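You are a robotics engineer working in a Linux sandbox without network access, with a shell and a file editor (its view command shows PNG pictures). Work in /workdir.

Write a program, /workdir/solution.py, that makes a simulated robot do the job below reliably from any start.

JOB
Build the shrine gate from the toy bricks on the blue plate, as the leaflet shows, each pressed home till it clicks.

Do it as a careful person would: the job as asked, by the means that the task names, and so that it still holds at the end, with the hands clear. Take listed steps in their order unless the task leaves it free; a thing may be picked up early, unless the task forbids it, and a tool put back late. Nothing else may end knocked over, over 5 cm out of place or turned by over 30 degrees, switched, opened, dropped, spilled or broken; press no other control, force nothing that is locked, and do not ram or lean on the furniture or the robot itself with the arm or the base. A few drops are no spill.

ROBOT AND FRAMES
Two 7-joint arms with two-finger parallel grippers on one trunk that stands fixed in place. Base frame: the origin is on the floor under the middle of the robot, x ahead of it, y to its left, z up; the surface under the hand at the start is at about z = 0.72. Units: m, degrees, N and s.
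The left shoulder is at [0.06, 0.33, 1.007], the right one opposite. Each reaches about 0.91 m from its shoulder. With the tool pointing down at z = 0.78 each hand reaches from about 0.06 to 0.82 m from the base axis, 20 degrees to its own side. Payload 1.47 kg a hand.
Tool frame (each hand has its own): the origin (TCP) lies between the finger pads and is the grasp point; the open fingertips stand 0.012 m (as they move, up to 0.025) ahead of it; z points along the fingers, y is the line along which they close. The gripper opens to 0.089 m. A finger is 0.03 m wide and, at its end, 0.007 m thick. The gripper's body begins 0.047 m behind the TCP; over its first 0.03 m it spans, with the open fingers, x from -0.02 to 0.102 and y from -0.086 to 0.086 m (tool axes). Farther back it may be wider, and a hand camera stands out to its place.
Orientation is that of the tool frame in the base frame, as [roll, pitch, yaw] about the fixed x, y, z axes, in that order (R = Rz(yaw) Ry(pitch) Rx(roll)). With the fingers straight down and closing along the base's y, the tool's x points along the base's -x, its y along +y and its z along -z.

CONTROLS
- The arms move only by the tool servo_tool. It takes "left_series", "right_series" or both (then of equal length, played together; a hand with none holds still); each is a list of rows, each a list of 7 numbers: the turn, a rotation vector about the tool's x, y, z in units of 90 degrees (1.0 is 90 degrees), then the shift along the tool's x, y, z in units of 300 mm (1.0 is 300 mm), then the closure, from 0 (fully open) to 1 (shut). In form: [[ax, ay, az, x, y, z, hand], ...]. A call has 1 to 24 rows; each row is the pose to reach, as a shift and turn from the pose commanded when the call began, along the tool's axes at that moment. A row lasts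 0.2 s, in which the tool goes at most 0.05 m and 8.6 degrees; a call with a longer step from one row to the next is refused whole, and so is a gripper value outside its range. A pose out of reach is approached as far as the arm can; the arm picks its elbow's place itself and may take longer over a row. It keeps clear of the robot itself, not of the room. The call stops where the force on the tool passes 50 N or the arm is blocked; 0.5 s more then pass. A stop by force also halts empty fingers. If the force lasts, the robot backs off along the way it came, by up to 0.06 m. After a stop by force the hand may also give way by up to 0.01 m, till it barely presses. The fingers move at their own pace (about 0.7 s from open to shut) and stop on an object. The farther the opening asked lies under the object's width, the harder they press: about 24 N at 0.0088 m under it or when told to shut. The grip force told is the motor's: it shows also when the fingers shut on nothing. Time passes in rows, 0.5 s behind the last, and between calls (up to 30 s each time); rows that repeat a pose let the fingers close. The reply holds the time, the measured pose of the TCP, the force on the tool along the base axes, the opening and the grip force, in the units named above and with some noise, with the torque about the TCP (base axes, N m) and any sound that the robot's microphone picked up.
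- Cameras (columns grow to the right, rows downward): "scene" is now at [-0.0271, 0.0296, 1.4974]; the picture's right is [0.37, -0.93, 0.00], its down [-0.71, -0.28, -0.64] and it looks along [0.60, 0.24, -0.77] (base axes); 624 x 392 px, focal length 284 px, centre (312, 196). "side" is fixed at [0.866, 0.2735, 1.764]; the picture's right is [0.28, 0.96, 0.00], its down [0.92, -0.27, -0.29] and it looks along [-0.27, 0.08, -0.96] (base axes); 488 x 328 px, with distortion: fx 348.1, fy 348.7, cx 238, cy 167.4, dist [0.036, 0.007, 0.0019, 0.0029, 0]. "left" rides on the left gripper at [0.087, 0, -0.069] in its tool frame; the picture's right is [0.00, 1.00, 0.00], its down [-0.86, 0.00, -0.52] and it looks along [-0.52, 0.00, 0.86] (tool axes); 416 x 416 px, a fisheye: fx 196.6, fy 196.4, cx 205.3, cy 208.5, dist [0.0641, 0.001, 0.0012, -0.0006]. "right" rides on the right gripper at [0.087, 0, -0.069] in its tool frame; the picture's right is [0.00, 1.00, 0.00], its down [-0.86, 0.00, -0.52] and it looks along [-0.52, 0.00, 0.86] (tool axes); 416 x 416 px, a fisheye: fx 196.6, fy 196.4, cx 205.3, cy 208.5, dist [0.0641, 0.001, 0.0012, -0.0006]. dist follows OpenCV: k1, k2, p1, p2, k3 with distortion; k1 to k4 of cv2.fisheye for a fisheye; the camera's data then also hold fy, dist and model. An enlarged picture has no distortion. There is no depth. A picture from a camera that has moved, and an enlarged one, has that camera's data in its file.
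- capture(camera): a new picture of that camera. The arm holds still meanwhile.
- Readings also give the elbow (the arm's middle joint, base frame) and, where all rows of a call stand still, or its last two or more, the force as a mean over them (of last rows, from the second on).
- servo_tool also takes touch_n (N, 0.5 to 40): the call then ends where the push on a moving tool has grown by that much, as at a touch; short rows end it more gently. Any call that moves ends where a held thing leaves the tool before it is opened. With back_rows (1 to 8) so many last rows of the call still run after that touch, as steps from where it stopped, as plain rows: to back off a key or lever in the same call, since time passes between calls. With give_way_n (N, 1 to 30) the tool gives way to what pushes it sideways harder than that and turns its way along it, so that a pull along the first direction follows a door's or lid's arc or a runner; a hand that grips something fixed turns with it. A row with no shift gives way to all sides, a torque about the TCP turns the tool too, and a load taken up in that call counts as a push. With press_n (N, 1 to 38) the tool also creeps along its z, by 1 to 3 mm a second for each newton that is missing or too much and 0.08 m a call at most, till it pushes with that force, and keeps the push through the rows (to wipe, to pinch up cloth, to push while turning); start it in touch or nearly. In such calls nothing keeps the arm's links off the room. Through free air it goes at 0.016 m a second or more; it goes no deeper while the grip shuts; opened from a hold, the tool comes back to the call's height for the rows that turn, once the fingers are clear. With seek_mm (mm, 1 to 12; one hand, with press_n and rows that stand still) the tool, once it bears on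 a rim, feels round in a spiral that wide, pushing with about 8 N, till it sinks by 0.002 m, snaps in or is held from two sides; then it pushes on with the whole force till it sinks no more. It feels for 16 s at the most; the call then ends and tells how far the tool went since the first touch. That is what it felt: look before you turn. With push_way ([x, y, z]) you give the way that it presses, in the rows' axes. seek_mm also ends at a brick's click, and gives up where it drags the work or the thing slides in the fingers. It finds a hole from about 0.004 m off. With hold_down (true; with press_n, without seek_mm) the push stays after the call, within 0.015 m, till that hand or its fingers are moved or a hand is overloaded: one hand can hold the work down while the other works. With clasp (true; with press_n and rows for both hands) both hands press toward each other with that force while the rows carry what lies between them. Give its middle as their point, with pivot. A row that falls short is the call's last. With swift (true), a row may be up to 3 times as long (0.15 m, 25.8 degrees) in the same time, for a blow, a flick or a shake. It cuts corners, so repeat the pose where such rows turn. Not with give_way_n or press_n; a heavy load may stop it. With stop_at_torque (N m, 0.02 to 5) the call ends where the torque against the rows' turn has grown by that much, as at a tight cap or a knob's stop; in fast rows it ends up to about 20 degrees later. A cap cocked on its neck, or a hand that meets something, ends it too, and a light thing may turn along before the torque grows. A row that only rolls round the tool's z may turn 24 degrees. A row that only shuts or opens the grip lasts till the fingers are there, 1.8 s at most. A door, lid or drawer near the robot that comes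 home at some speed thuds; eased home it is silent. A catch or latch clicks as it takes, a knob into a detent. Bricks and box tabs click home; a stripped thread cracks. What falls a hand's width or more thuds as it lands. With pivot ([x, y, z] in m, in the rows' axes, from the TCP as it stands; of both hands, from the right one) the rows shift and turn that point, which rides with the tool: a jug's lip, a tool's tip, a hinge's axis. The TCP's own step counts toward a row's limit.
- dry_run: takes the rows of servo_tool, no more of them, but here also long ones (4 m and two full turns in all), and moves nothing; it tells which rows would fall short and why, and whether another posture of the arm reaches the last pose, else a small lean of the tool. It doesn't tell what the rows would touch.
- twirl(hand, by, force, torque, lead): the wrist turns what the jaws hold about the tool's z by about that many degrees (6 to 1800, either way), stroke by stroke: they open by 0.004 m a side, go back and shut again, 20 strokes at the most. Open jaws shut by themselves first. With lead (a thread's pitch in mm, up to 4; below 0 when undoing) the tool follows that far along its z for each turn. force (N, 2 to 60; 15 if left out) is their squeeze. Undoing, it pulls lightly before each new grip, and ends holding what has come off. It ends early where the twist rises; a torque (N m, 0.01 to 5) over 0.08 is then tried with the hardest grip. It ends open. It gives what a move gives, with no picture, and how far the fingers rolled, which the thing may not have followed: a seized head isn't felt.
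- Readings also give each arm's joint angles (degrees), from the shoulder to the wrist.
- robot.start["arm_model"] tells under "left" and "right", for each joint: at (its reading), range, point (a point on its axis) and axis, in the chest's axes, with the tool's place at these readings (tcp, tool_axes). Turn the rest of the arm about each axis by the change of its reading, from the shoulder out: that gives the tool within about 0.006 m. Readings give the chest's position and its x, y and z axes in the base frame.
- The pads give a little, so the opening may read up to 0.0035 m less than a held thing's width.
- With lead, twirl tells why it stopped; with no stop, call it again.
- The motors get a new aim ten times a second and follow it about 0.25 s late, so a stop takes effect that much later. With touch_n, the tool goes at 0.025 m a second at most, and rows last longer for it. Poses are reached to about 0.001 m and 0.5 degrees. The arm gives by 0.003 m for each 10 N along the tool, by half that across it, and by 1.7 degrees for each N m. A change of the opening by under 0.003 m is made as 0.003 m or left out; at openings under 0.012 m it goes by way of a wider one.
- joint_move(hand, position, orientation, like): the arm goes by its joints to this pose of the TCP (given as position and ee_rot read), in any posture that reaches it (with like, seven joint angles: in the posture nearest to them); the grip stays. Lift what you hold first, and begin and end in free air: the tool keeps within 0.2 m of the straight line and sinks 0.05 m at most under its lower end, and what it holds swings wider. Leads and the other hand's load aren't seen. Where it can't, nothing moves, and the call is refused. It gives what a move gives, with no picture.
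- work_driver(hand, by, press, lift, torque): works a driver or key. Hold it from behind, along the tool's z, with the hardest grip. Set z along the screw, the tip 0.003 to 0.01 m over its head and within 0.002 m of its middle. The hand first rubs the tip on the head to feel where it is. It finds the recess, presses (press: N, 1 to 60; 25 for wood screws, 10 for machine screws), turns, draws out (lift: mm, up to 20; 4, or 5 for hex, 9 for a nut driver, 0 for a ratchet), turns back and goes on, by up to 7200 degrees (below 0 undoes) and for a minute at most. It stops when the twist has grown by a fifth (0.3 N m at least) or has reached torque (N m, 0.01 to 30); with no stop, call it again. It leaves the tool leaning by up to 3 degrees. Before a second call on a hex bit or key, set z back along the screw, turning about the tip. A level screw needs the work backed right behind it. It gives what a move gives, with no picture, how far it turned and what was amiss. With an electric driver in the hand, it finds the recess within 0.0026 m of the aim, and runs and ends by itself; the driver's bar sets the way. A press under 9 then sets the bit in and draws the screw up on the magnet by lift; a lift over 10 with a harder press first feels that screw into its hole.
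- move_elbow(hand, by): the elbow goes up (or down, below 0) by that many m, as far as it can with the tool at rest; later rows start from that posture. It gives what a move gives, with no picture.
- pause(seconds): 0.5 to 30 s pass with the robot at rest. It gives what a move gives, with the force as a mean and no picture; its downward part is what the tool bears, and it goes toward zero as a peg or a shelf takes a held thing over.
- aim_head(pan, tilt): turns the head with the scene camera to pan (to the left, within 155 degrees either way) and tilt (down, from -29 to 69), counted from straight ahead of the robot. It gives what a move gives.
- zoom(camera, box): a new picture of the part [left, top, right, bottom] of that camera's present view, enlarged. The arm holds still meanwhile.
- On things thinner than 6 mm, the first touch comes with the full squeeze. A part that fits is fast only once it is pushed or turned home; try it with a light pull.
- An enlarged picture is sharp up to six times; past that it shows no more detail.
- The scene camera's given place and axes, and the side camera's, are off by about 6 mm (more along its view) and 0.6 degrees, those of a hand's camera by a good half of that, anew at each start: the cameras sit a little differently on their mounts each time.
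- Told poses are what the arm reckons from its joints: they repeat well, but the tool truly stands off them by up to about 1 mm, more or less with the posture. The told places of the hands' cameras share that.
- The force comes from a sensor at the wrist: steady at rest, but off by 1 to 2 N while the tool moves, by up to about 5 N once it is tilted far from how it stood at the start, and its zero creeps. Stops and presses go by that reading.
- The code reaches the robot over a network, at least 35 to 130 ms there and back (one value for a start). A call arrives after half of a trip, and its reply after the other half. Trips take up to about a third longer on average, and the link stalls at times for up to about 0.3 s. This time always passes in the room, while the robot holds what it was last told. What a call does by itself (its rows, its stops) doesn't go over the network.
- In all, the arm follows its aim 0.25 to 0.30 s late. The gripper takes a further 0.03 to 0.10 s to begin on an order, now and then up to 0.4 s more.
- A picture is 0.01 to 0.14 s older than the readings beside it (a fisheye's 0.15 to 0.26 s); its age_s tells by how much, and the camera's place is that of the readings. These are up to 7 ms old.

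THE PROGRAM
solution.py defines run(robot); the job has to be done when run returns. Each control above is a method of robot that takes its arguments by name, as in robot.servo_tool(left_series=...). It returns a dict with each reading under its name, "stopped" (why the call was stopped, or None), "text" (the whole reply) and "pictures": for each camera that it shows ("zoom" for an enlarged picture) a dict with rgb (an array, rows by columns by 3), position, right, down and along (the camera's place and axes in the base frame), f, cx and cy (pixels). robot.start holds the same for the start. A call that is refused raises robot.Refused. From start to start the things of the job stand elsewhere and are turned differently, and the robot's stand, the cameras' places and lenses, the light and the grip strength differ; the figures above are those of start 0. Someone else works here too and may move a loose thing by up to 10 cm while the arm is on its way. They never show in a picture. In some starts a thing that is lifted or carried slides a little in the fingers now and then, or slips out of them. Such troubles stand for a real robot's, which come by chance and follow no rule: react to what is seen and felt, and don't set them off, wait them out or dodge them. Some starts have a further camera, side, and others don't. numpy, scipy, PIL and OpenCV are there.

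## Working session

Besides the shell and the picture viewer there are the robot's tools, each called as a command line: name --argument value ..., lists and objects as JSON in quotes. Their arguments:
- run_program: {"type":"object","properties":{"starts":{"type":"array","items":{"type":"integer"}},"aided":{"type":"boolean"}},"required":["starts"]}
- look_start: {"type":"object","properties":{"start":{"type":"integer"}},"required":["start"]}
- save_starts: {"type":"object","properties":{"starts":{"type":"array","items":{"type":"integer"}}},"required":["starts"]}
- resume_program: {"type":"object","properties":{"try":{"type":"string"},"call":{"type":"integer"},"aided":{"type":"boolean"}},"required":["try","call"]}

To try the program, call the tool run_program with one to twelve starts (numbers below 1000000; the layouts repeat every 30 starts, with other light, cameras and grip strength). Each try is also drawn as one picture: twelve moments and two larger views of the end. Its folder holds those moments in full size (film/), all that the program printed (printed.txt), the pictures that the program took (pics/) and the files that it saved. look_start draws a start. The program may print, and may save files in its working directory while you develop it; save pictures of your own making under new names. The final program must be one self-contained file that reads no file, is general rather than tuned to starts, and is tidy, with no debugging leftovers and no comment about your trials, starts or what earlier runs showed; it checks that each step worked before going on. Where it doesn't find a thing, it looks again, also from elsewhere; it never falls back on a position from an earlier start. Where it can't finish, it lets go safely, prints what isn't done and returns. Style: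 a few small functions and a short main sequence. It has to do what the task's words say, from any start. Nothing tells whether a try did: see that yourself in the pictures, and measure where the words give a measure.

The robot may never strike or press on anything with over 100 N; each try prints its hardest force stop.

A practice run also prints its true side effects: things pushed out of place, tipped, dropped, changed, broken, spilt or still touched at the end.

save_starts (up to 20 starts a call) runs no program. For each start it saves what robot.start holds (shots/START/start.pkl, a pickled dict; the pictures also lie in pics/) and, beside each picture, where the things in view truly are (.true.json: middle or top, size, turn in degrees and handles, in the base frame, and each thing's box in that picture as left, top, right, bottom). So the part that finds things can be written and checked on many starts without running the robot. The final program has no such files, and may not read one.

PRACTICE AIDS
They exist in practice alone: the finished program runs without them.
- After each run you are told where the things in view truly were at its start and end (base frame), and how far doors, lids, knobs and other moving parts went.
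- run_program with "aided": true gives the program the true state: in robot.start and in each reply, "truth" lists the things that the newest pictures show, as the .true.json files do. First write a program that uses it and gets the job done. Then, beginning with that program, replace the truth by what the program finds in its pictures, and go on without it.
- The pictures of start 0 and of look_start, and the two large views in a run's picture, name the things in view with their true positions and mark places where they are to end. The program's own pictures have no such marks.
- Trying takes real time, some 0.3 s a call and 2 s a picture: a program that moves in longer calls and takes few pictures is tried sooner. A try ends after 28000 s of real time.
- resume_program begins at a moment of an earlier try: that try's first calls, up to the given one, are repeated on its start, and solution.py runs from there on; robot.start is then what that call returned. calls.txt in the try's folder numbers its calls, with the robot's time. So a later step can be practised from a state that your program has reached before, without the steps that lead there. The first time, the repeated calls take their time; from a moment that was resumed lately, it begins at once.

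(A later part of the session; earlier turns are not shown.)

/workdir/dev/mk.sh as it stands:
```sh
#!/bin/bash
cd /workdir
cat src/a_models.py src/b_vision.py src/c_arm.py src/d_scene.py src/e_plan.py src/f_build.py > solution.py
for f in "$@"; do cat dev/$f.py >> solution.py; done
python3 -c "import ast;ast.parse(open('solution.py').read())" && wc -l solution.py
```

```bash
cd /workdir; cat src/c_arm.py src/d_scene.py
```

```text
# ---------------------------------------------------------------- arm and hand camera

def azimuth(point, shoulder=SHOULDER):
    return np.arctan2(point[1] - shoulder[1], point[0] - shoulder[0])


def to_polar(tool, shoulder=SHOULDER):
    """Radius, azimuth, height, swivel of the camera away from outward, and the lean along two axes."""
    bearing = azimuth(tool[:3, 3], shoulder)
    axis = np.cross((0, 0, -1), tool[:3, 2])
    lean = axis * np.arccos(np.clip(-tool[2, 2], -1, 1)) / max(norm(axis), 1e-9)
    swivel = wrap(yaw_of(pose(turn=-lean) @ tool) - bearing)
    return np.r_[norm((tool[:3, 3] - shoulder)[:2]), bearing, tool[2, 3], swivel, apply(level(0, 0, 0, -bearing), lean)[:2]]


def from_polar(polar, shoulder=SHOULDER):
    radius, bearing, height, swivel, roll, pitch = polar
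    return level(*shoulder[:2], 0, bearing) @ pose((radius, 0, height), (roll, pitch, 0)) @ level(0, 0, 0, swivel) @ DOWN


def forearm(tool):
    """Points from the left arm's elbow, taken to point up, to its wrist."""
    wrist = tool[:3, 3] - 0.247 * tool[:3, 2] - SHOULDER
    across = wrist - tool[:3, 2] * (wrist @ tool[:3, 2])
    wrist -= 0.076 * across / norm(across)
    span, way = norm(wrist), wrist / norm(wrist)
    out, up = (span ** 2 + UPPER_ARM ** 2 - FOREARM ** 2) / (2 * span), (0, 0, 1) - way * way[2]
    return SHOULDER + np.linspace(out * way + np.sqrt(max(0, UPPER_ARM ** 2 - out ** 2)) * up / norm(up), wrist, 10)


def span_of(tool):
    """How far the left arm's wrist is from its shoulder."""
    return norm(forearm(tool)[-1] - SHOULDER)


class Arm:
    """Smooth moves, guarded approaches and presses of one arm."""

    def __init__(self, robot, side):
        self.robot, self.side, self.closure, self.clicked, self.knocks = robot, side, 0.0, False, 0
        self.shoulder = SHOULDER * (1, 1 if side == "left" else -1, 1)
        self.note(robot.start)
        self.aim = self.tcp

    def note(self, reply):
        position, angles, self.width, self.force, self.elbow = (
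            reply[f"{self.side}_{name}"] for name in ("position", "ee_rot", "gripper_width", "force", "elbow"))
        self.tcp = pose(position, Rotation.from_euler("xyz", angles, degrees=True).as_rotvec())
        self.stopped = reply["stopped"]
        self.knocks += "blocked" in str(self.stopped)
        for sound in re.findall("click|pop", str(reply.get("heard"))):
            self.clicked = sound == "click"

    def send(self, poses, loaded=False, **options):
        steps = inv(self.aim) @ np.array(poses)
        rows = [[*turn_of(step) / (np.pi / 2), *step[:3, 3] / 0.3, self.closure] for step in steps]
        try:
            self.note(self.robot.servo_tool(**{f"{self.side}_series": np.array(rows).tolist()}, **options))
        except self.robot.Refused as refusal:
            raise Setback(f"a move was refused ({refusal})") from refusal
        told, way = poses[-1], steps[-1, :3, 3]
        if self.stopped:
            share = (inv(self.aim) @ self.tcp)[:3, 3] @ way / max(way @ way, 1e-9)
            told = self.aim @ pose(share * way, share * turn_of(steps[-1]))
        gap = vector_of(inv(told) @ self.tcp)
        if loaded and not self.stopped:
            self.aim = told
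        else:
            self.aim = told @ pose(0.3 * gap[:3], 0.3 * gap[3:]) if norm(gap[:3]) < 0.0015 else self.tcp

    def path(self, target, shares):
        start, end = to_polar(self.aim, self.shoulder), to_polar(target, self.shoulder)
        return [from_polar(start + (end - start) * share, self.shoulder) for share in shares]

    def extent(self, target, stride):
        """In how many rows of that stride the way can be made."""
        way = np.array(self.path(target, np.linspace(0, 1, 9)))
        steps = inv(way[:-1]) @ way[1:]
        return 8 * max(max(norm(step[:3, 3]) / stride, norm(turn_of(step)) / (8 * DEG)) for step in steps)

    def move(self, target, settle=0):
        """Ease to a pose through free air."""
        while self.extent(target, 0.04) > 13:
            self.move(self.path(target, [0.5])[0])
        count = int(1.5 * self.extent(target, 0.04)) + 2
        shares = np.minimum(np.arange(1, count + settle + 1) / count, 1)
        self.send(self.path(target, shares ** 2 * (3 - 2 * shares)))
        if self.stopped or norm(self.tcp[:3, 3] - target[:3, 3]) > 0.01:
            raise Setback(f"the {self.side} arm did not get where it should ({self.stopped or 'it fell short'})")

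    def swing(self, target, settle=0):
        """Move a long way, in stages where the tool's lean changes, and raise the elbow whenever it has sunk."""
        stages = int(norm(to_polar(target)[4:] - to_polar(self.aim)[4:]) / (15 * DEG)) + 1
        for stage in self.path(target, np.arange(1, stages + 1) / stages):
            self.move(stage, settle)
            if self.elbow[2] < forearm(self.tcp)[0, 2] - 0.012:
                self.note(self.robot.move_elbow(hand=self.side, by=0.2))
                self.move(stage, settle)

    def approach(self, target, touch, stride=0.002, settle=0):
        """Go slowly to a pose; tell whether something was touched on the way."""
        count = min(20, int(self.extent(target, stride)) + 1)
        self.send(self.path(target, np.minimum(np.arange(1, count + settle + 1) / count, 1)), touch_n=touch)
        return bool(self.stopped)

    def push(self, start, force):
        """Bear down with about that force. The loaded arm yields upward and outward and tilts, so aim the other way."""
        polar = to_polar(start, self.shoulder)
        radius, polar[2] = polar[0], self.tcp[2, 3]
        inward = 0.35 - (polar[2] - 0.8) - 0.6 * (radius - 0.63)
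        tilt = (0.045 + 0.165 * (polar[2] - 0.8)) * DEG
        self.send([from_polar(polar + force * np.array([-0.0008 * inward, 0, -0.0008, 0, 0, tilt]), self.shoulder)] * 2, loaded=True)

    def press(self, home, most, jam=np.inf):
        """Push harder and harder till it clicks or the tool is past the height of home.

        Give up early, and tell False, where the tool sticks higher than jam over its home.
        """
        start, zero, first = self.aim, self.force[2], self.tcp[2, 3] - home
        for force in np.r_[5.3:27:5.3, 29.5:most + 5:2.5]:
            self.push(start, force)
            height = self.tcp[2, 3] - home
            self.clicked &= height < max(0.0015, first - 0.0015)
            stuck = force > 15 and height > max(jam, first - 0.0008)
            if stuck or self.clicked or self.stopped or height < -0.0015 or self.force[2] - zero > most - 2:
                break
        self.push(start, 0)
        return not stuck

    def grip(self, opening):
        self.closure = float(np.clip(1 - opening / FULL_OPENING, 0, 1))
        self.send([self.aim])


class Eye:
    """The left hand's camera."""

    def __init__(self, robot, arm):
        self.robot, self.arm, self.lens = robot, arm, robot.start["pictures"]["left"]
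        self.on_tool, self.mount = inv(arm.tcp) @ camera_pose(self.lens), np.eye(4)

    def view(self, picture):
        return View(picture, self.mount, (GRIPPER_BODY + fingers(self.arm.width)).at(self.arm.tcp).solids)

    def wide(self):
        return self.view(self.robot.capture(camera="left")["pictures"]["left"])

    def zoom(self, middle, half):
        size = np.array(self.lens["rgb"].shape[1::-1])
        half = np.clip(half, 0.08 * size[0], 0.28 * size[0])
        middle = np.clip(middle, half + 0.05 * size, 0.95 * size - half)
        box = [int(value) for value in (*middle - half, *middle + half)]
        return self.view(self.robot.zoom(camera="left", box=box)["pictures"]["zoom"])

    def look_at(self, points, margin=12):
        pixels = through_lens(self.lens, apply(inv(self.arm.tcp @ self.on_tool @ self.mount), points))
        return self.zoom((pixels.min(0) + pixels.max(0)) / 2, np.ptp(pixels, axis=0).max() / 2 + margin)

    def calibrate(self, sightings, base):
        """Find how the camera sits on its mount from (view, pose) fits of the base plate; give the misfit in pixels."""
        corners = grid((-0.08, 0.08), (-0.032, 0.032), [PLATE])

        def misses(state):
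            mount, plate = pose(state[:3], state[3:6]), raised(base @ level(*state[6:8], 0, state[9]), state[8])
            seen = [through_lens(view.lens, apply(inv(view.told @ mount) @ plate, corners))
                    - view.project(apply(fit, corners)) for view, fit in sightings]
            return np.r_[np.ravel(seen), state / (*[0.004] * 3, *[0.5 * DEG] * 3, 0.02, 0.02, 0.0005, 0.1)]

        result = least_squares(misses, np.zeros(10), x_scale=0.001)
        self.mount = pose(result.x[:3], result.x[3:6])
        return np.sqrt(np.mean(result.fun[:-10] ** 2))

# ---------------------------------------------------------------- what lies where

CELL, VOXEL = 0.0025, 0.003
MAP_X, MAP_Y = np.arange(0.25, 1.0, CELL), np.arange(-0.25, 0.92, CELL)
CELLS = grid(MAP_X, MAP_Y, [TABLE + 0.008])
SURE, LIKELY = 0.5, 0.35
LEAFLET_TOP = TABLE + 0.265


@dataclass(eq=False)
class Piece:
    kind: Kind
    pose: np.ndarray

    @property
    def model(self):
        return self.kind.model.at(self.pose)

    @property
    def standing(self):
        """Whether it stands studs up on the bare table."""
        return self.pose[2, 2] > np.cos(3 * DEG) and abs(self.pose[2, 3] - TABLE) < 0.0025

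    def levelled(self):
        return Piece(self.kind, level(*self.pose[:2, 3], TABLE, yaw_of(self.pose)))


def colour_map(views):
    """The colour of each cell of the table, as the wide views agree on it. Large things count as "other"."""
    votes = np.zeros((len(COLOURS), len(CELLS)))
    for view in views:
        if view.fisheye:
            seen = np.flatnonzero(view.sees(CELLS))
            votes[view.read(colour_labels(view.rgb), view.project(CELLS[seen])), seen] += 1
    votes = votes.reshape(-1, len(MAP_X), len(MAP_Y))
    votes[-1] += ~votes.any(0)
    thing = (votes[0] <= 0.25 * votes.sum(0)) | (votes[1:4].max(0) >= 0.5 * votes.sum(0))
    glare_proof = np.array([0, 4, 4, 4, 2, 1, 0.7])[:, None, None]
    colours = np.array(COLOURS)[(ndimage.uniform_filter(votes * thing, (1, 5, 5)) * glare_proof).argmax(0) * thing]
    colours[ndimage.binary_opening(ndimage.binary_fill_holes(thing), np.ones((41, 41)))] = "other"
    return colours


def base_guess(colours):
    """The level pose in which the outline of the base plate covers most blue and least table."""
    blue = np.select([colours == "blue", colours == "wood", colours == "other"], [1, -0.5, 0], 0.2)
    offsets, found = spread(0.09, CELL), []
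    for yaw in np.arange(0, np.pi, 3 * DEG):
        inside = (abs(apply(level(0, 0, 0, -yaw), grid(offsets, offsets, [0]))) < BASE.size / 2).all(1)
        cover = cv2.filter2D(blue, -1, inside.reshape(len(offsets), -1) / inside.sum())
        found.append((cover.max(), level(*CELLS[cover.argmax(), :2], TABLE, yaw)))
    return best_of(found)[1]


def patches(colours, colour):
    """The patches of a colour that have table around them, as (level pose, length, width)."""
    labels, count = ndimage.label(ndimage.binary_opening(colours == colour, np.ones((3, 3))))
    for index in range(1, count + 1):
        patch = labels == index
        if 0.0005 < patch.sum() * CELL ** 2 < 0.02:
            around = cv2.dilate(patch.astype(np.uint8), np.ones((11, 11))) > patch
            middle, sides, angle = cv2.minAreaRect(CELLS[patch.ravel(), :2].astype(np.float32))
            if (colours[around] == "wood").mean() > 0.3 and norm(middle - SHOULDER[:2]) < 0.92:
                yaw = angle * DEG + np.pi / 2 * (sides[1] > sides[0])
                yield level(*middle, TABLE, yaw), max(sides) + CELL, min(sides) + CELL


def identify(views, colour, place, length, width):
    """The standing piece that explains a coloured patch best, as (support, piece)."""
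    fits = [(0, None)]
    for kind in LOOSE_KINDS:
        if kind.colour == colour and -0.015 < length - kind.length < 0.026 and -0.012 < width - kind.width < 0.02:
            ends = (0, 180) if kind.sloped else (0,)
            turns = np.arange(0, 90, 10) if kind.symmetry == 4 else grid(ends, spread(8, 4)).sum(1)
            score, fit = match_on_table(views, kind.model, place, 0.01, turns * DEG, keep=1 + 2 * kind.sloped)
            fits.append((score, Piece(kind, fit)))
    return best_of(fits)


def footprint(model, margin):
    """The cells of the map under a placed model."""
    corners = np.rint((model.points[:, 1::-1] - (MAP_Y[0], MAP_X[0])) / CELL).astype(np.int32)
    mask = cv2.fillConvexPoly(np.zeros((len(MAP_X), len(MAP_Y)), np.uint8), cv2.convexHull(corners), 1)
    return cv2.dilate(mask, np.ones((2 * round(margin / CELL) + 1,) * 2)) > 0


def evidence(views, colour, known, points):
    """For each point: the views that show this colour there, unexplained by known pieces, less those that show table."""
    total = np.zeros(len(points))
    for view in views:
        labels = colour_labels(view.rgb)
        votes = (labels == COLOURS.index(colour)) - 1.0 * (labels == 0)
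        for piece in known:
            if piece.kind.colour == colour:
                outline = cv2.convexHull(np.rint(view.project(piece.model.points)).astype(np.int32))
                cv2.polylines(cv2.fillConvexPoly(votes, outline, 0), [outline], True, 0, 3)
        votes[[0, -1]] = votes[:, [0, -1]] = 0
        votes = view.read(votes, view.project(points))
        votes[votes > 0] = view.sees(points[votes > 0])
        total += votes
    for piece in known:
        total[(abs(apply(inv(piece.pose), points) - (0, 0, piece.kind.size[2] / 2)) < piece.kind.size / 2 - 0.001).all(1)] = -3
    return np.where(points[:, 2] < TABLE - 0.001, -3, total)


def attitudes(kind):
    """Turns in which a fallen piece may lie: on any face, at any yaw, level or leaning."""
    heading = {1: np.positive, 2: np.abs, 4: np.zeros_like}[kind.symmetry]
    faces = {(*np.rint(turn[:3, 2]), *np.rint(heading(turn[:3, 0]))): turn for turn in CUBE_TURNS}.values()
    step = 10 * DEG if kind.length < 0.07 else 6 * DEG
    leans = [pose(turn=lean) for lean in grid(spread(0.6, step * 1.2), spread(0.6, step * 1.2), [0]) if norm(lean) < 0.66]
    return [level(0, 0, 0, yaw) @ lean @ face for face in faces for lean in leans for yaw in np.arange(0, 1.55, step)]


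def fit_standing(views, kind, known, place):
    """The pose of a piece that stands near that place, where the views show its colour, as (support, piece)."""
    shifts = grid(spread(0.036, 0.002), spread(0.036, 0.002), [0])
    votes = evidence(views, kind.colour, known, shifts + (*place[:2], TABLE + kind.height / 2))
    guesses = [level(*place[:2], TABLE, yaw) for yaw in np.arange(0, 2 * np.pi / kind.symmetry, 0.008 / kind.length)]
    starts = search(views, kind.model, guesses, shifts[votes >= votes.max() - 3], 0.001)[:4]
    score, fit = polish(views, kind.model, best_fit(views, kind.model, starts, ON_TABLE)[1], ON_TABLE)
    return score, Piece(kind, fit)


def fit_fallen(views, kind, known, place):
    """The pose of a piece that lies anyhow near that place, as (support, piece)."""
    reach, middle = norm(kind.size) / 2 + 0.024, pose((0, 0, -kind.size[2] / 2))
    axis, heights = spread(reach, VOXEL), spread(reach + place[2] - TABLE, VOXEL)
    volume = evidence(views, kind.colour, known, place + grid(axis, axis, heights))
    strides = np.array([len(axis) * len(heights), len(heights), 1]) / VOXEL
    shifts = grid(spread(0.015, VOXEL), spread(0.015, VOXEL), np.arange(0.012, TABLE - place[2], -VOXEL))
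    starts, body = np.rint(shifts @ strides).astype(int) + len(volume) // 2, kind.model.points[kind.model.straight][::4]
    guesses = []
    for turn in attitudes(kind):
        cells = np.rint(np.rint(apply(turn @ middle, body) * 0.92 / VOXEL) * VOXEL @ strides).astype(int)
        cover = volume[starts[:, None] + cells].mean(1) - 10 * shifts[:, 2]
        guesses.append((cover.max(), pose(place + shifts[cover.argmax()]) @ turn @ middle))
    guesses = [guess for _, guess in sorted(guesses, key=lambda item: -item[0])[:600]]
    starts = search(views, kind.model, guesses, grid(*[spread(0.004, 0.002)] * 3), 0.0012)[:16]
    score, fit = best_fit(views, kind.model, [refine(views, kind.model, start, ANYHOW) for start in starts], ANYHOW)
    return score, Piece(kind, fit)


class Scene:
    """The base plate with what is built on it, the loose pieces and the room around other things."""

    def __init__(self):
        self.base, self.built, self.loose, self.doubts, self.room = None, [], [], [], None

    @property
    def gate(self):
        return assembly(self.built)

    @property
    def pieces(self):
        return [Piece(BASE, self.base), *(Piece(step.kind, self.base @ step.seat) for step in self.built), *self.loose]

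    def lacking(self, kind):
        """How many pieces of that kind are neither built in nor found."""
        return sum(step.kind is kind for step in LEAFLET) - sum(piece.kind is kind for piece in self.pieces)

    def find_base(self, views, least=0.3):
        """Find the base plate, and map the room around the leaflet and other large things."""
        colours = colour_map(views)
        large = ndimage.binary_opening(colours == "other", np.ones((21, 21)))
        self.room = (ndimage.distance_transform_edt(~large) - ndimage.distance_transform_edt(large)) * CELL
        score, base = match_on_table(views, self.gate, base_guess(colours), 0.02, spread(8 * DEG, 2 * DEG))
        if score < least:
            raise Setback("the blue plate is not in sight")
        same_way = self.base is None or base[:3, 0] @ self.base[:3, 0] > 0
        self.base = level(*base[:2, 3], TABLE, yaw_of(base) + np.pi * (not same_way))

    def follow_base(self, views, seat, reach):
        """Fit the gate anew to close pictures. After a wide search, no other row of studs may fit better.

        The gate truly stands level on the table, so its seeming lift and tilt about the seat are the camera's error.
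        Return that error.
        """
        model, known = self.gate.at(inv(seat)), self.base @ seat
        near = match_closely(views, model, known, reach, [0])[1]
        score, fit = best_fit(views, model, [raised(near, rise) for rise in spread(0.001, 0.001)], SEEMING, near)
        shifts = np.array([(-2, 0), (2, 0), (0, -1), (0, 1)] if reach > 0.005 else []) * PITCH
        if score < max([SURE] + [support(views, model, fit @ level(*shift, 0)) - 0.02 for shift in shifts]):
            raise Setback("the base plate is not where it was seen")
        self.base = level(*fit[:2, 3], known[2, 3], yaw_of(fit)) @ inv(seat)
        return fit @ inv(self.base @ seat)

    def on_seat(self, step):
        """The loose piece that has come to rest right on this step's studs, or None."""
        for piece in self.loose:
            off = inv(self.base @ step.seat) @ piece.pose
            turn = wrap(step.kind.symmetry * yaw_of(off)) / step.kind.symmetry
            if piece.kind is step.kind and norm(off[:3, 3] * (1, 1, 0.4)) < 0.0035 and norm((turn, *off[:2, 2])) < 8 * DEG:
                return piece
        return None

    def find_pieces(self, views):
        """Find the pieces that stand free on the table, but for places where a close look has shown otherwise."""
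        gate, self.loose = self.gate.at(self.base), []
        views = [view.behind(gate.solids) for view in views]
        colours = colour_map(views)
        colours[footprint(gate, 0.003)] = "wood"
        fits = [identify(views, colour, *patch) for colour in COLOURS[2:6] for patch in patches(colours, colour)]
        for score, piece in sorted(fits, key=lambda item: -item[0]):
            if score > SURE and self.lacking(piece.kind) and all(norm(piece.pose[:3, 3] - at) > 0.015 for at in self.doubts):
                self.loose.append(piece.levelled())

    def trace_of(self, views, colour):
        """Where the views show something of that colour that is not accounted for, or None."""
        axes = np.arange(0.3, 0.98, 0.006), np.arange(-0.2, 0.88, 0.006), np.arange(TABLE + 0.002, 0.9, 0.006)
        points = grid(*axes)
        votes = np.maximum(evidence(views, colour, self.pieces, points), 0) ** 2 * (self.room_at(points) > 0)
        for at in self.doubts:
            votes[norm(points - at, axis=1) < 0.04] *= 0.6
        votes = ndimage.uniform_filter(votes.reshape([len(axis) for axis in axes]), (5, 5, 3))
        borne = (points[:, 2] < TABLE + 0.03) | (norm(points[:, :2] - self.base[:2, 3], axis=1) < 0.11)
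        peak = np.argmax(votes.ravel() * borne)
        blobs = ndimage.label(votes > 0.4 * votes.flat[peak])[0].ravel()
        blob = points[blobs == blobs[peak]]
        return (blob.min(0) + blob.max(0)) / 2 if votes.flat[peak] > 0.8 else None

    def add_fallen(self, views, kinds):
        """Fit a piece of one of these kinds to what the views show of their colour; tell whether one was found."""
        if (place := self.trace_of(views, kinds[0].colour)) is None:
            return False
        views = [view.behind(self.solids_near(place)) for view in views]
        fits = [fit_standing(views, kind, self.pieces, place) for kind in kinds]
        if best_of(fits)[0] < SURE + 0.05:
            fits += [fit_fallen(views, kind, self.pieces, place) for kind in kinds]
        score, piece = best_of(fits)
        if score > LIKELY:
            self.loose.append(piece.levelled() if piece.standing else piece)
        return score > LIKELY

    def solids_near(self, place, but=None):
        return [solid for piece in self.pieces for solid in piece.model.solids
                if piece is not but and norm(piece.pose[:2, 3] - place[:2]) < 0.15]

    def obstacles(self, but=None):
        return np.concatenate([piece.model.points[::2] for piece in self.pieces if piece is not but])

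    def gaps_at(self, points):
        """Piece by piece: the height of its top, and its distance from each of the points, seen from above."""
        clouds = [piece.model.points for piece in self.pieces]
        return (np.array([[cloud[:, 2].max()] for cloud in clouds]),
                np.array([cKDTree(cloud[:, :2]).query(points[:, :2], distance_upper_bound=0.15)[0] for cloud in clouds]))

    def room_at(self, points):
        """Distance from the points, seen from above, to the leaflet, the toy box and what is unseen; below 0 inside."""
        index = (points[:, :2] - (MAP_X[0], MAP_Y[0])) / CELL
        room = ndimage.map_coordinates(self.room, index.T, order=1, mode="nearest")
        return np.where(points[:, 2] > LEAFLET_TOP + 0.025, 1, room)

    def leaflet_gap(self, points):
        """How near the points come to the leaflet, which leans back toward the robot."""
        feet = points * (1, 1, 0) + (np.minimum(points[:, 2:], LEAFLET_TOP) - TABLE) * (np.tan(30 * DEG), 0, 0)
        return np.hypot(np.maximum(0, points[:, 2] - LEAFLET_TOP), np.maximum(0, self.room_at(feet))).min()
```

```bash
cd /workdir; cat src/e_plan.py src/f_build.py
```

```text
# ---------------------------------------------------------------- planning grasps and ways

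PLAY = 0.010


@dataclass
class Grasp:
    """A pose of the tool and its opening for taking a piece, and how the piece then sits in the tool's frame."""
    piece: Piece
    tool: np.ndarray
    opening: float
    held: Piece


@functools.cache
def hand(opening):
    return HAND_BULK + fingers(opening)


def cheapest(options, further_cost):
    """Of (cost, option) pairs, the option whose cost and further cost add up to least, or None."""
    least, best = np.inf, None
    for cost, option in sorted(options, key=lambda item: item[0]):
        if cost < least and (total := cost + further_cost(option)) < least:
            least, best = total, option
    return best


def clearance(tool, solids, points):
    local = apply(inv(tool), points[norm(points[:, :2] - tool[:2, 3], axis=1) < 0.2])
    return min((local @ planes[:, :3].T + planes[:, 3]).max(1).min(initial=1) for planes in solids)


def strain(scene, tool):
    """By how much the arm is too straight or too folded in that pose, or its forearm too near the leaflet."""
    span = span_of(tool)
    return max(0, span - STRETCHED, FOLDED - span, 0.09 - scene.leaflet_gap(forearm(tool)))


def crowding(scene, tool, opening, others):
    """The cost of sliding the hand into that pose: infinite where it does not reach or would touch something."""
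    swivel = to_polar(tool)[3]
    if abs(swivel) > 140 * DEG or strain(scene, tool) or strain(scene, tool @ pose((0, 0, -0.05))):
        return np.inf
    points = apply(tool, hand(opening).points)
    room = scene.room_at(points).min()
    if points[:, 2].min() < TABLE + 0.0005 or room < -0.045:
        return np.inf
    gap = min(clearance(tool @ pose((0, 0, -back)), hand(opening).solids, others) for back in (0, 0.025, 0.05))
    cost = 1000 * max(0, 0.008 - gap) + 300 * max(0, 0.015 - room) + 60 * max(0, span_of(tool) - STRETCHED + 0.02)
    return cost + (swivel / (90 * DEG)) ** 4 if gap > 0.002 else np.inf


def grasp_at(piece, spot, width, tip_height, roll=0.0, pitch=0.0):
    """A grasp across the y of a spot on the piece's lowest face, with the lowest fingertip that high over it."""
    opening, pivot = round(width + PLAY, 4), spot @ level(0, 0, tip_height + 0.0115) @ DOWN
    rolled, pitched = pose(turn=(roll, 0, 0)), pose(turn=(0, pitch, 0))
    down = (rolled @ pitched)[2, :3]
    lowest = abs(down) @ (0.0155, opening / 2 + 0.007, tip_length(opening))
    pitched = pitched @ pose((0, 0, (0.0115 - lowest) / down[2]))
    return Grasp(piece, pivot @ rolled @ pitched, opening, Piece(piece.kind, inv(pivot @ pitched) @ piece.pose))


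def building_grasps(piece, step):
    """Upright grasps from which the piece can be pressed onto its seat, with the fingers off its neighbour."""
    kind = piece.kind
    tip_height = 0.001 if kind.height < BRICK else 0.005 if kind.sloped else 0.007
    alongs = [-0.006] if kind.sloped else [-0.002, 0.002] if step.beside else [0]
    for along, quarter in itertools.product(alongs, range(0, 4, 1 if kind.symmetry == 4 else 2)):
        yield grasp_at(piece, piece.pose @ level(0, 0, 0, quarter * np.pi / 2) @ level(along, 0, 0), kind.width, tip_height)


def fetching_grasps(piece):
    """Grasps of a piece that lies anyhow, leaning if need be, as (cost, maker of the grasp)."""
    kind = piece.kind
    middle = piece.pose @ pose((0, 0, kind.size[2] / 2))
    for turn in sorted(CUBE_TURNS, key=lambda turn: -(middle @ turn)[2, 2])[:4]:
        long, wide, high = abs(kind.size @ turn[:3, :3])
        if wide > FULL_OPENING - PLAY or kind.sloped and abs(turn[0, 1]) > 0.5 and turn[2, 2] > 0.5:
            continue
        tip_heights = {max(0.0015, high - 0.03), max(0.003, high - 0.02), max(0.003, high - 0.015)}
        rolls = spread(2, 2) if wide > 0.05 else spread(20, 2) if piece.standing else spread(24, 8)
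        for along, tip_height, roll, pitch in itertools.product(
                spread(max(0, long / 2 - 0.018), PITCH), tip_heights, rolls, range(-30, 61, 5)):
            bite = high - STUD * (turn[2, 2] > 0.5) - tip_height - (wide + 0.011) * np.sin(abs(roll) * DEG)
            spot = middle @ turn @ pose((along - 0.006 * kind.sloped * turn[0, 0], 0, -high / 2))
            cost = abs(pitch) / 10 + abs(roll) / 3 + 60 * abs(along) + 100 * tip_height + 50 * wide + 800 * max(0, 0.008 - bite)
            if bite > 0.0025:
                yield cost, functools.partial(grasp_at, piece, spot, wide, tip_height, roll * DEG, pitch * DEG)


@functools.cache
def ways_up(kind):
    """Rows of a cost and an up-direction in which a piece may be let go: on a face, or tilted so that it drops onto it."""
    found = []
    for turn in CUBE_TURNS:
        long, _, high = abs(kind.size @ turn[:3, :3])
        for tilt in np.arange(0, np.arctan2(long, high) - 12 * DEG, 4 * DEG):
            cost = 12 * (1 - turn[2, 2]) + 300 * (high - kind.size[2]) + 5 * tilt
            found.append((cost, *apply(turn, (np.sin(tilt), 0, np.cos(tilt)))))
    return np.array(found)


def landing(held, opening):
    """The best way to set the held piece on the table, studs up if it can be done, as (cost, the tool's pose)."""
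    ways = ways_up(held.kind)
    ups = ways[:, 1:] @ held.pose[:3, :3].T
    lowest, leans = (held.model.points @ ups.T).min(0), np.arccos(np.clip(-ups[:, 2], -1, 1))
    clear = ((hand(opening).points @ ups.T).min(0) > lowest + 0.0005) & (leans < 66 * DEG)
    best = np.argmin(ways[:, 0] + 2 * leans ** 2 + 100 * ~clear)
    turn = np.cross(ups[best], (0, 0, -1)) / np.sinc(leans[best] / np.pi)
    return ways[best, 0] + 2 * leans[best] ** 2 + 100 * ~clear[best], level(0, 0, TABLE - lowest[best]) @ DOWN @ pose(turn=turn)


def grasp_to_build(scene, pieces, step):
    """The best grasp of one of these pieces for building it in, or None."""
    options = [(10 * norm(piece.pose[:2, 3] - scene.base[:2, 3]), grasp)
               for piece in pieces if piece.standing for grasp in building_grasps(piece, step)]
    return cheapest(options, lambda grasp: crowding(scene, grasp.tool, grasp.opening, scene.obstacles(but=grasp.piece)))


def shut_out(scene, piece):
    """Whether the piece is too far, or too near the gate as that grows, to be gripped for building."""
    last = max(index for index, step in enumerate(LEAFLET) if step.kind is piece.kind)
    gate = assembly(LEAFLET[:last]).at(scene.base).points
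    return all(crowding(scene, grasp.tool, grasp.opening, gate) == np.inf for grasp in building_grasps(piece, LEAFLET[last]))


def grasp_to_fetch(scene, pieces):
    """The best grasp of one of these pieces for standing it in a better place, or None."""
    others = {piece: scene.obstacles(but=piece) for piece in pieces}

    def further_cost(make):
        grasp = make()
        cost = crowding(scene, grasp.tool, grasp.opening, others[grasp.piece])
        if cost == np.inf or clearance(np.eye(4), HAND_BULK.solids, grasp.held.model.points) < 0.004:
            return np.inf
        return cost + landing(grasp.held, grasp.opening)[0]

    make = cheapest([option for piece in pieces for option in fetching_grasps(piece)], further_cost)
    return make and make()


def free_spot(scene, held, opening, tool):
    """A pose of the tool that sets the held piece down, not far from the tool's present one, with room around it.

    A piece that does not come down level and studs up needs more room, to fall over or to be taken again.
    """
    rest, others = landing(held, opening)[1], scene.obstacles()
    need, radii = (1, 0.56 + spread(0.1, 0.02)) if (rest @ held.pose)[2, 2] > 0.99 else (2, 0.62 + spread(0.04, 0.02))
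    targets = np.array([level(*SHOULDER[:2], 0, bearing) @ level(radius, 0, 0, swivel) @ rest for radius, bearing, swivel
                        in grid(radii, spread(51 * DEG, 3 * DEG), spread(120 * DEG, 30 * DEG))])
    outline = held.model.points[held.model.straight][::12]
    points = np.concatenate([apply(target, outline) for target in targets])
    tops, gaps = scene.gaps_at(points)
    tops[0] = TABLE + LEAFLET[-1].seat[2, 3]
    cramped = (300 * np.maximum(0, need * 0.03 + 0.4 * (tops - TABLE) - gaps).max(0)
               + 150 * np.maximum(0, need * 0.08 - scene.room_at(points))).reshape(len(targets), -1).max(1)
    costs = cramped + 8 * norm(targets[:, :2, 3] - tool[:2, 3], axis=1) - targets[:, :3, 0] @ tool[:3, 0]
    target = cheapest(zip(costs, targets), lambda target: crowding(scene, target, opening, others))
    if target is None:
        raise Setback(f"there is no room to set the {held.kind.name} down")
    return target


def route(scene, start, end, load):
    """Poses that take the hand and its load over the pieces and round the leaflet, no higher than need be."""
    first, last = to_polar(start), to_polar(end)

    def sweep(*leg):
        return [from_polar(polar) for polar in np.linspace(*leg, 12)]

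    def height(*leg):
        points = np.concatenate([apply(raised(tool, -tool[2, 3]), load) for tool in sweep(*leg)])
        tops, gaps = scene.gaps_at(points)
        return (np.where(gaps < 0.025, tops, TABLE + BRICK).max(0) + 0.02 - points[:, 2]).max()

    def tightness(middle):
        return sum(max(0, 0.03 - scene.room_at(apply(tool, load)).min()) + 3 * strain(scene, tool)
                   for tool in sweep(first, middle) + sweep(middle, last))

    middles = [(first + np.repeat(shares, 3) * (last - first) + (bulge, 0, 0, 0, 0, 0)) * (1, 1, 1, 1, lean, lean)
               for *shares, lean, bulge in itertools.product((0.5, 0, 1), (0.5, 0, 1), (1, 0), (0, 0.03, 0.06))]
    middle = cheapest([(0.03 * norm(2 * middle - first - last), middle) for middle in middles], tightness)
    heights = height(first, middle), height(middle, last)
    for polar, least in ((first, heights[0]), (middle, max(heights)), (last, heights[1])):
        polar[2] = max(polar[2], least)
        polar[0] -= max(0, span_of(from_polar(polar)) - STRETCHED + 0.002)
    stops = map(from_polar, (first, middle, last) if norm(2 * middle - first - last) > 0.004 else (first, last))
    return [stop for stop in stops if min(norm(stop - start), norm(stop - end)) > 0.004]

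# ---------------------------------------------------------------- the job

LOOKOUTS = (((0.58, 24, 1.03), (0.58, 0, 1.03), (0.58, -24, 1.03)), ((0.52, 33, 1.07), (0.6, 7, 1.0), (0.52, -31, 1.07)))


class Builder:
    def __init__(self, robot):
        self.robot, self.arm, self.scene = robot, Arm(robot, "left"), Scene()
        self.eye, self.held, self.opening, self.lookouts = Eye(robot, self.arm), None, FULL_OPENING, LOOKOUTS
        self.awkward = []

    def get_ready(self):
        """Take the right arm out of the way and lift the left hand over the leaflet."""
        right = Arm(self.robot, "right")
        right.move(raised(right.tcp, 1.08 - right.tcp[2, 3]))
        polar = to_polar(right.aim, right.shoulder)
        right.move(from_polar(np.r_[polar[0], -6 * DEG, polar[2:]], right.shoulder))
        self.arm.move(raised(self.arm.tcp, 1.1 - self.arm.tcp[2, 3]))
        self.arm.move(from_polar((0.52, 15 * DEG, 1.1, 90 * DEG * np.sign(to_polar(self.arm.tcp)[3]), 0, 0)))

    def travel(self, target):
        """Go to a pose over everything on the table."""
        if self.scene.base is not None:
            load = (hand(self.opening) + self.held.model if self.held else hand(self.opening)).points[::3]
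            for stop in route(self.scene, self.arm.aim, target, load):
                self.arm.swing(stop)
        self.arm.swing(target, settle=3)

    def overview(self, place=None):
        """Wide pictures from three lookouts, and enlarged ones of the table or of one place."""
        views = []
        for radius, bearing, height in self.lookouts[0][::1 if azimuth(self.arm.tcp[:3, 3]) > 0 else -1]:
            self.travel(from_polar((radius, bearing * DEG, height, 0, 0, -12 * DEG)))
            if self.arm.closure:
                self.open(FULL_OPENING)
            area = (grid((0.46, 0.8), 0.33 + 0.5 * bearing * DEG + spread(0.18, 0.18), [TABLE]) if place is None
                    else place + grid((-0.09, 0.09), (-0.09, 0.09), [0]))
            views += [self.eye.wide(), self.eye.look_at(area, 0)]
        return views

    def calibrate(self):
        """Look at the base plate from far and near to learn how the camera really sits; then find the pieces."""
        views = self.overview()
        self.scene.find_base(views, 0)
        sightings, base = views[1::2], self.scene.base
        for swivel in (-70 * DEG, 70 * DEG):
            tool = from_polar((min(0.66, norm(base[:2, 3] - SHOULDER[:2])), azimuth(base[:3, 3]), 0.85, swivel, 0, 0))
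            self.arm.swing(tool, settle=3)
            sightings.append(self.eye.look_at(apply(base, BASE.model.points)))
        fits = [(view, *match_freely([view], BASE.model, base)) for view in sightings]
        good = [(view, fit) for view, score, fit in fits if score > SURE]
        if len(good) < 3 or self.eye.calibrate(good, base) > 1.2:
            raise Setback("the pictures of the base plate do not agree")
        for view in views:
            view.pose = view.told @ self.eye.mount
        self.survey(views)

    def survey(self, views):
        """Find the base plate and the standing pieces, then look closely at whatever else has a missing piece's colour."""
        scene = self.scene
        scene.find_base(views)
        scene.find_pieces(views)
        for colour in COLOURS[2:6]:
            while kinds := [kind for kind in LOOSE_KINDS if kind.colour == colour and scene.lacking(kind)]:
                place = scene.trace_of(views[::2], colour)
                if place is None or not scene.add_fallen(self.overview(place), kinds):
                    break
        self.awkward = [piece for piece in scene.loose if not piece.standing or shut_out(scene, piece)]

    def open(self, opening):
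        self.opening = opening
        self.arm.grip(opening)

    def check_hold(self):
        if self.arm.width < 0.004:
            name, self.held = self.held.kind.name, None
            raise Setback(f"the {name} is not in the fingers")

    def pick(self, grasp):
        """Look at the piece from close by, take it and lift it."""
        arm, piece, stand = self.arm, grasp.piece, level(*grasp.piece.pose[:2, 3], TABLE)
        self.open(grasp.opening)
        self.travel(grasp.tool @ pose((0, 0, -0.05)))
        view = self.eye.look_at(piece.model.points, 25).behind(self.scene.solids_near(piece.pose[:3, 3], but=piece))
        score, found = match_closely([view], piece.model.at(inv(stand)), stand, 0.006, spread(4 * DEG, 4 * DEG))
        if score < (SURE if piece.standing else LIKELY):
            self.scene.doubts.append(piece.pose[:3, 3])
            raise Setback(f"the {piece.kind.name} is not where it was seen")
        tool = found @ inv(stand) @ grasp.tool
        arm.move(tool @ pose((0, 0, -0.03)))
        if arm.approach(tool, touch=4, stride=0.004) and norm(arm.tcp[:3, 3] - tool[:3, 3]) > 0.003:
            raise Setback("a finger met something on the way down")
        short = raised(tool, arm.tcp[2, 3] - tool[2, 3])
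        arm.grip(0)
        self.scene.loose.remove(piece)
        self.held = Piece(piece.kind, inv(short) @ tool @ grasp.held.pose)
        arm.move(raised(arm.aim, 0.05))
        self.check_hold()

    def put_down(self):
        arm, held = self.arm, self.held
        tool = free_spot(self.scene, held, self.opening, arm.aim)
        self.travel(raised(tool, 0.035))
        self.check_hold()
        arm.approach(raised(tool, -0.003), touch=3.5)
        self.scene.loose.append(Piece(held.kind, arm.tcp @ held.pose).levelled())
        self.held = None
        self.open(self.opening)
        arm.move(arm.aim @ pose((0, 0, -0.05)))

    def relocate(self, pieces):
        """Stand one of these pieces in a better place; tell whether any of them could be gripped."""
        if grasp := grasp_to_fetch(self.scene, pieces):
            self.pick(grasp)
            self.put_down()
            if not grasp.piece.standing:
                self.survey(self.overview())
        return bool(grasp)

    def fetch(self, step):
        """Get a piece for this step into the hand. First stand up what has fallen, and move what is too far or hemmed in."""
        scene = self.scene
        for _ in range(14):
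            if self.relocate([piece for piece in scene.loose if piece in self.awkward]):
                continue
            wanted = [piece for piece in scene.loose if piece.kind is step.kind]
            if grasp := grasp_to_build(scene, wanted, step):
                return self.pick(grasp)
            neighbours = [piece for piece in scene.loose if piece not in wanted and any(
                clearance(other.pose, other.kind.model.solids, piece.model.points) < 0.025 for other in wanted)]
            if not (self.relocate(wanted) or self.relocate(neighbours)):
                break
        raise Setback(f"no {step.kind.name} is in sight that can be gripped")

    def seating_pose(self, step):
        """The tool's pose that seats the held piece, the way round that keeps the fingers off its neighbour."""
        seat, count = self.scene.base @ step.seat, step.kind.symmetry
        tools = [seat @ level(0, 0, 0, 2 * np.pi * turn / count) @ inv(self.held.pose) for turn in range(count)]
        return min((tool for tool in tools if abs(tool[:3, 0] @ seat[:3, 0]) > 0.7), key=lambda tool:
                   abs(to_polar(tool)[3] - to_polar(self.arm.aim)[3]) - 3000 * step.beside * (inv(seat) @ tool)[0, 3])

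    def sight(self, step, subjects, reach, sink=0.0):
        """Measure where the gate stands and where the piece is in the fingers, in a picture of it with each subject."""
        scene, model, tool = self.scene, self.held.model, self.arm.tcp
        self.check_hold()
        views = [self.eye.look_at(np.r_[apply(tool, model.points), apply(scene.base, subject.points)], 20)
                 for subject in subjects]
        seen_tool = scene.follow_base([view.behind(model.at(tool).solids) for view in views], step.seat, reach) @ tool
        score, found = match_in_hand(views, model, seen_tool, sink)
        if score < LIKELY:
            raise Setback(f"the {step.kind.name} does not sit in the fingers as it should")
        self.held.pose = inv(seen_tool) @ found @ self.held.pose

    def feel_height(self, step):
        """Rest the held piece on top of the studs, a little beside its seat, to feel how it sits along the fingers."""
        arm, seat = self.arm, self.scene.base @ step.seat
        tool = pose(seat[:3, :3] @ (0.002 * step.beside, 0.003, STUD)) @ self.seating_pose(step)
        arm.move(raised(tool, 0.025))
        arm.approach(raised(tool, -0.003), touch=3, stride=0.0015)
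        start = arm.aim
        arm.push(start, 5)
        rise = arm.tcp[2, 3] - tool[2, 3]
        arm.move(raised(start, 0.005))
        self.check_hold()
        if abs(rise) > 0.0035:
            raise Setback(f"the {step.kind.name} did not meet the studs of its seat")
        self.held.pose = pose((0, 0, rise)) @ self.held.pose
        arm.move(pose(seat[:3, :3] @ (0.001 * step.beside, 0, 0.009)) @ self.seating_pose(step), settle=2)

    def press_on(self, step, nudge=0.0, jam=np.inf):
        """Lower the held piece onto its seat and press. Where it only rests on the studs, lift it again and tell False."""
        arm, tool = self.arm, self.seating_pose(step) @ pose((nudge, 0, 0))
        arm.move(raised(tool, 0.007))
        arm.approach(raised(tool, -0.002), touch=2, stride=0.001)
        self.check_hold()
        if arm.press(tool[2, 3], 31, jam):
            return True
        self.held.pose = pose((0, 0, arm.tcp[2, 3] - tool[2, 3] - STUD)) @ self.held.pose
        arm.move(raised(arm.aim, 0.004), settle=2)
        return False

    def set_on(self, step):
        """Press the held piece onto its studs, aiming anew after each miss.

        Once it has been pressed the gate may hang on it, so it is then never carried off again.
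        """
        self.travel(raised(self.seating_pose(step), 0.045))
        self.sight(step, [self.scene.gate], reach=0.008, sink=0.008)
        self.feel_height(step)
        for misses, nudge in enumerate((0, 0, 0.0007, -0.0007, 0.0013, -0.0013)):
            try:
                self.sight(step, [self.scene.gate, step.kind.model.at(step.seat)], reach=0.002)
            except Setback:
                if misses and self.held:
                    break
                raise
            if self.press_on(step, nudge, jam=0.0038):
                return
        self.press_on(step)

    def tamp(self, step):
        """Press on the piece's top with the shut fingertips till it clicks; tell whether it is home."""
        arm, kind, seat = self.arm, step.kind, self.scene.base @ step.seat
        yaw = yaw_of(seat) + np.pi * (seat[:3, 0] @ arm.aim[:3, 0] < 0)
        arm.grip(0)
        for share in (0, -1, 1, -1, 1, 0):
            along = -0.008 if kind.sloped else share * (kind.length - kind.width) / 3
            top = level(*apply(seat, (along, 0, kind.size[2] + tip_length(0))), yaw) @ DOWN
            self.travel(raised(top, 0.022))
            arm.approach(raised(top, -0.003), touch=2, stride=0.0015)
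            arm.press(top[2, 3], 39)
            home = abs(arm.tcp[2, 3] - top[2, 3]) < 0.002
            arm.move(raised(top, 0.022))
            if home and arm.clicked:
                break
        return home

    def build_in(self, step):
        arm, scene = self.arm, self.scene
        if (piece := scene.on_seat(step)) and self.tamp(step):
            scene.loose.remove(piece)
        else:
            self.fetch(step)
            arm.clicked = False
            self.set_on(step)
            self.held = None
            self.open(self.opening)
            arm.move(raised(arm.aim, 0.045))
            if not arm.clicked and not self.tamp(step):
                raise Setback(f"the {step.kind.name} has not clicked home")
        scene.built.append(step)
        arm.clicked = False

    def recover(self):
        """Empty the hand and look at the table anew, from other places than the last time."""
        if self.arm.knocks > 2:
            raise Setback("something keeps blocking the arm")
        self.lookouts = self.lookouts[::-1]
        if self.held and self.arm.width > 0.004:
            self.put_down()
        self.held = None
        self.survey(self.overview())

    def withdraw(self):
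        """Leave the hand empty and well above the work."""
        with contextlib.suppress(Setback):
            if self.held:
                self.put_down()
        with contextlib.suppress(Setback):
            self.travel(from_polar((0.58, 0, 1.05, to_polar(self.arm.aim)[3], 0, 0)))


def persist(action, remedy, tries):
    """Do something; after a setback apply the remedy and do it again."""
    for attempt in range(tries):
        try:
            if attempt:
                remedy()
            return action()
        except Setback as setback:
            print(f"Setback: {setback}.")
    raise Setback(f"gave up after {tries} tries")


def run(robot):
    builder = Builder(robot)
    try:
        builder.get_ready()
        persist(builder.calibrate, builder.recover, 3)
        for step in LEAFLET:
            persist(functools.partial(builder.build_in, step), builder.recover, 10)
        print("The shrine gate is built.")
    except Setback as setback:
        left = ", ".join(step.kind.name for step in LEAFLET if step not in builder.scene.built)
        print(f"Not done ({setback}). Still to be built in: {left}.")
    builder.withdraw()
```

```bash
cd /workdir; dev/mk.sh debug; cat dev/debug.py; ls runs | tail -20; ls shots/15 shots/15/pics
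```

```text
1431 solution.py


# ======== debugging layer (development only)
import pickle as _pk, time as _tm, os as _os
np.set_printoptions(precision=2, suppress=True, linewidth=200)
_U = np.array([1e3] * 3 + [1 / DEG] * 3)
class _Proxy:
    def __init__(s, robot):
        s._r = robot; s.start = robot.start; s.Refused = robot.Refused; s.log = []; s.states = []; s.n = 0; s.truth = robot.start.get('truth'); s.time = 0
    def __getattr__(s, name):
        f = getattr(s._r, name)
        def call(**kw):
            r = f(**kw); s.n += 1; s.time = r.get('time', s.time)
            if r.get('pictures'): s.truth = r.get('truth')
            s.log.append((name, kw, r)); s.states.append(_state()); return r
        return call
_P = None; _B = None; _step = None
_KINDS = [BASE, *LOOSE_KINDS]
def _state():
    b = _B
    if b is None or not hasattr(b, 'eye'): return None
    pc = lambda p: p and (_KINDS.index(p.kind), p.pose.copy())
    return dict(base=b.scene.base, built=len(b.scene.built), loose=[pc(p) for p in b.scene.loose], room=b.scene.room, held=pc(b.held), mount=b.eye.mount, closure=b.arm.closure, opening=b.opening)
_init = Builder.__init__
def _dinit(s, robot):
    global _B
    _B = s; _init(s, robot)
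Builder.__init__ = _dinit
def _resume(robot, folder, call, state_at=None):
    start, log, states = _pk.load(open(f'/workdir/{folder}/log.pkl', 'rb'))
    now = robot.start; robot.start = start; b = Builder(robot)
    b.arm.note(now if 'left_position' in now else [r for _, _, r in log[:call] if 'left_position' in r][-1]); b.arm.aim = b.arm.tcp
    st = states[(state_at or call) - 1]; pc = lambda p: p and Piece(_KINDS[p[0]], p[1])
    b.scene.base, b.scene.built, b.scene.loose, b.scene.room = st['base'], LEAFLET[:st['built']], [pc(p) for p in st['loose']], st['room']
    b.held, b.eye.mount, b.arm.closure = pc(st['held']), st['mount'], st['closure']; b.opening = st['opening']
    robot.log, robot.states, robot.n = log[:call], states[:call], call
    return b
def _say(*a): print(f'[{_P.n} {_P.time:.0f}s]', *a)
def _draw(view, model, M, tag):
    im = cv2.resize(view.rgb.astype(np.uint8), None, fx=2, fy=2, interpolation=cv2.INTER_CUBIC)
    seen, px, n = view.edges(model.at(M))
    for u in px * 2 + .5: cv2.circle(im, tuple(u.round().astype(int)), 1, (0, 255, 0), -1)
    cv2.imwrite(f'ov_{_P.n:03d}_{tag}.jpg', im[..., ::-1])
_support = support
_last = []
def support(views, model, M):
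    q = _support(views, model, M)
    _last.append(int(q * 100))
    return q
_polish = polish
def polish(views, model, fit, slack, anchor=None):
    n = len(_last); q, M = _polish(views, model, fit, slack, anchor); del _last[n:]
    _last.append(f'P{q * 100:.0f}'); _draw(views[-1], model, M, 'h' if anchor is not None else 'b'); return q, M
_bf = best_fit
def best_fit(*a):
    n = len(_last); r = _bf(*a); del _last[n:]; _last.append(int(r[0] * 100)); return r
_send = Arm.send
def _dsend(s, poses, **o):
    _send(s, poses, **o); r = _P.log[-1][2]
    if o or s.stopped or r.get('heard') or len(poses) == 1:
        off = ''
        if getattr(_B, "held", None) and _step and _B.scene.base is not None:
            seat = _B.scene.base @ _step.seat; e = inv(seat) @ s.tcp @ _B.held.pose
            if norm(e[:3, 3]) < 0.03: off = f'off {e[:3, 3] * 1e3} tilt {e[:2, 2] / DEG} yaw {wrap(4 * yaw_of(e)) / 4 / DEG:.1f}'
        _say('   ', o.get('touch_n', 'L' * len(o)), 'z=%.4f' % s.tcp[2, 3], off, 'F', s.force, 'w', s.width, (s.stopped or '').split(':')[-1][:22], r.get('heard') or '')
Arm.send = _dsend
def _wrap(cls, name, post=None, pre=None):
    f = getattr(cls, name)
    def g(s, *a, **k):
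        _last.clear(); c = pre(s, *a) if pre else None; t = _tm.process_time()
        try: r = f(s, *a, **k)
        except Setback as e:
            if post: _say(name, 'FAILED', e, _last)
            raise
        if post: _say(name, post(s, c, r, *a), _last, 'cpu %.1f' % (_tm.process_time() - t))
        return r
    setattr(cls, name, g)
_wrap(Eye, 'calibrate', lambda s, c, r, *a: f'rms {r:.2f} {vector_of(s.mount) * _U}')
_wrap(Scene, 'find_base', lambda s, c, r, *a: f'{s.base[:3, 3] * 1e3} {yaw_of(s.base) / DEG:.1f}')
_PU = [1e3, 1 / DEG, 1e3, 1 / DEG, 1 / DEG, 1 / DEG]
def _pp(p): return f"{p.kind.name.replace(' ', '')}({p.pose[0, 3]:.3f},{p.pose[1, 3]:.3f}," + (f"{yaw_of(p.pose) / DEG:.0f})" if p.standing else f"z{p.pose[2, 3]:.3f},up{p.pose[2, :3]})")
_wrap(Scene, 'find_pieces', lambda s, c, r, *a: ' '.join(map(_pp, s.loose)))
_wrap(Scene, 'trace_of', lambda s, c, r, v, col: f'{col} {r}')
def _fallen(s, c, r, views, kinds):
    if r:
        print('fallen', _P.n, _pp(s.loose[-1]), max(_last))
        for k in (1, 3, 5): _draw(views[k], s.loose[-1].kind.model, s.loose[-1].pose, f'fallen{k}')
    m = max(_last, default=0); _last.clear(); return f'{r} {m}'
_wrap(Scene, 'add_fallen', _fallen)
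_wrap(Builder, 'pick', lambda s, c, r, g: f'w {s.arm.width}',
      lambda s, g: _say('PICK', _pp(g.piece), 'polar', to_polar(g.tool) * _PU, 'open', g.opening))
_wrap(Builder, 'feel_height', lambda s, c, r, *a: f'rise {(s.held.pose[2, 3] - c) * 1e3:.2f}', lambda s, *a: s.held.pose[2, 3])
_wrap(Builder, 'sight', lambda s, c, r, *a: f'held {vector_of(s.held.pose @ inv(c[0])) * _U} base {vector_of(inv(c[1]) @ s.scene.base) * _U}',
      lambda s, *a: (s.held.pose.copy(), s.scene.base.copy()))
_wrap(Builder, 'tamp', lambda s, c, r, *a: (print('tamp', len(s.scene.built), _P.n, r, 'clicks', c, s.arm.clicked), r)[1], lambda s, *a: s.arm.clicked)
_wrap(Builder, 'press_on', lambda s, c, r, *a: r or print('miss', len(s.scene.built), _P.n))
def _pre_build(s, st):
    global _step
    _step = st; _say('==== STEP', LEAFLET.index(st), st.kind.name)
_wrap(Builder, 'build_in', None, _pre_build)
_wrap(Builder, 'put_down', lambda s, c, r, *a: f'{s.scene.loose[-1].pose[:2, 3] * 1e3} polar {to_polar(s.arm.tcp) * _PU}')
_wrap(Builder, 'recover', None, lambda s: print('  recover at', _P.n, 'step', len(s.scene.built)))
_run = run
def run(robot):
    global _P
    _P = _Proxy(robot)
    import sys as _sys
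    _o = _sys.stdout; _sys.stdout = open('dbg.txt', 'w', buffering=1)
    try: _run(_P)
    finally:
        _pk.dump((_P.start, _P.log, _P.states), open('log.pkl', 'wb')); _say('end; cpu %.0f' % _tm.process_time())
        _sys.stdout = _o; print(''.join(l[:110].rstrip() + '\n' for l in open('dbg.txt') if not l.startswith('[')), end='')
025_start108
025_start109
025_start110
025_start111
025_start112
025_start114
026_start0
027_start104
027_start107
027_start109
027_start122
027_start123
027_start124
027_start143
027_start145
027_start146
027_start147
027_start148
027_start149
028_start109
shots/15:
pics
start.pkl

shots/15/pics:
000_left.json
000_left.png
000_left.true.json
000_right.json
000_right.png
000_right.true.json
000_scene.json
000_scene.png
000_scene.true.json
000_side.json
000_side.png
000_side.true.json
```

look_start --start 15

```text
time: 0.0
left_position: [0.4029, 0.5025, 1.064]
left_ee_rot: [-180.0, 0.0, 180.0]
left_force: [0.0, 0.0, 0.0]
left_moment: [0.0, 0.0, 0.0]
left_gripper_width: 0.0887
left_grip_force: 0.1
left_joint angles: [-66.3, -22.7, 32.5, 119.5, 12.1, 80.2, 142.0]
left_elbow: [0.0571, 0.253, 1.2942]
right_position: [0.4573, 0.0709, 1.0272]
right_ee_rot: [-180.0, 0.0, -180.0]
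right_force: [0.0, 0.0, 0.0]
right_moment: [0.0, 0.0, 0.0]
right_gripper_width: 0.0887
right_grip_force: 0.1
right_joint angles: [42.4, 17.3, 3.5, 85.0, -1.0, 77.7, -134.1]
right_elbow: [0.1589, -0.235, 1.2711]
chest position: [0.0001, -0.0, 1.0071]
chest axes: [[1.0, 0.0, 0.0], [0.0, 1.0, 0.0], [0.0, 0.0, 1.0]]
head pan, tilt: [15.4, 50.4]
pictures: runs/029_start15/pics/000_scene.png, runs/029_start15/pics/000_right.png, runs/029_start15/pics/000_left.png, runs/029_start15/pics/000_side.png
```

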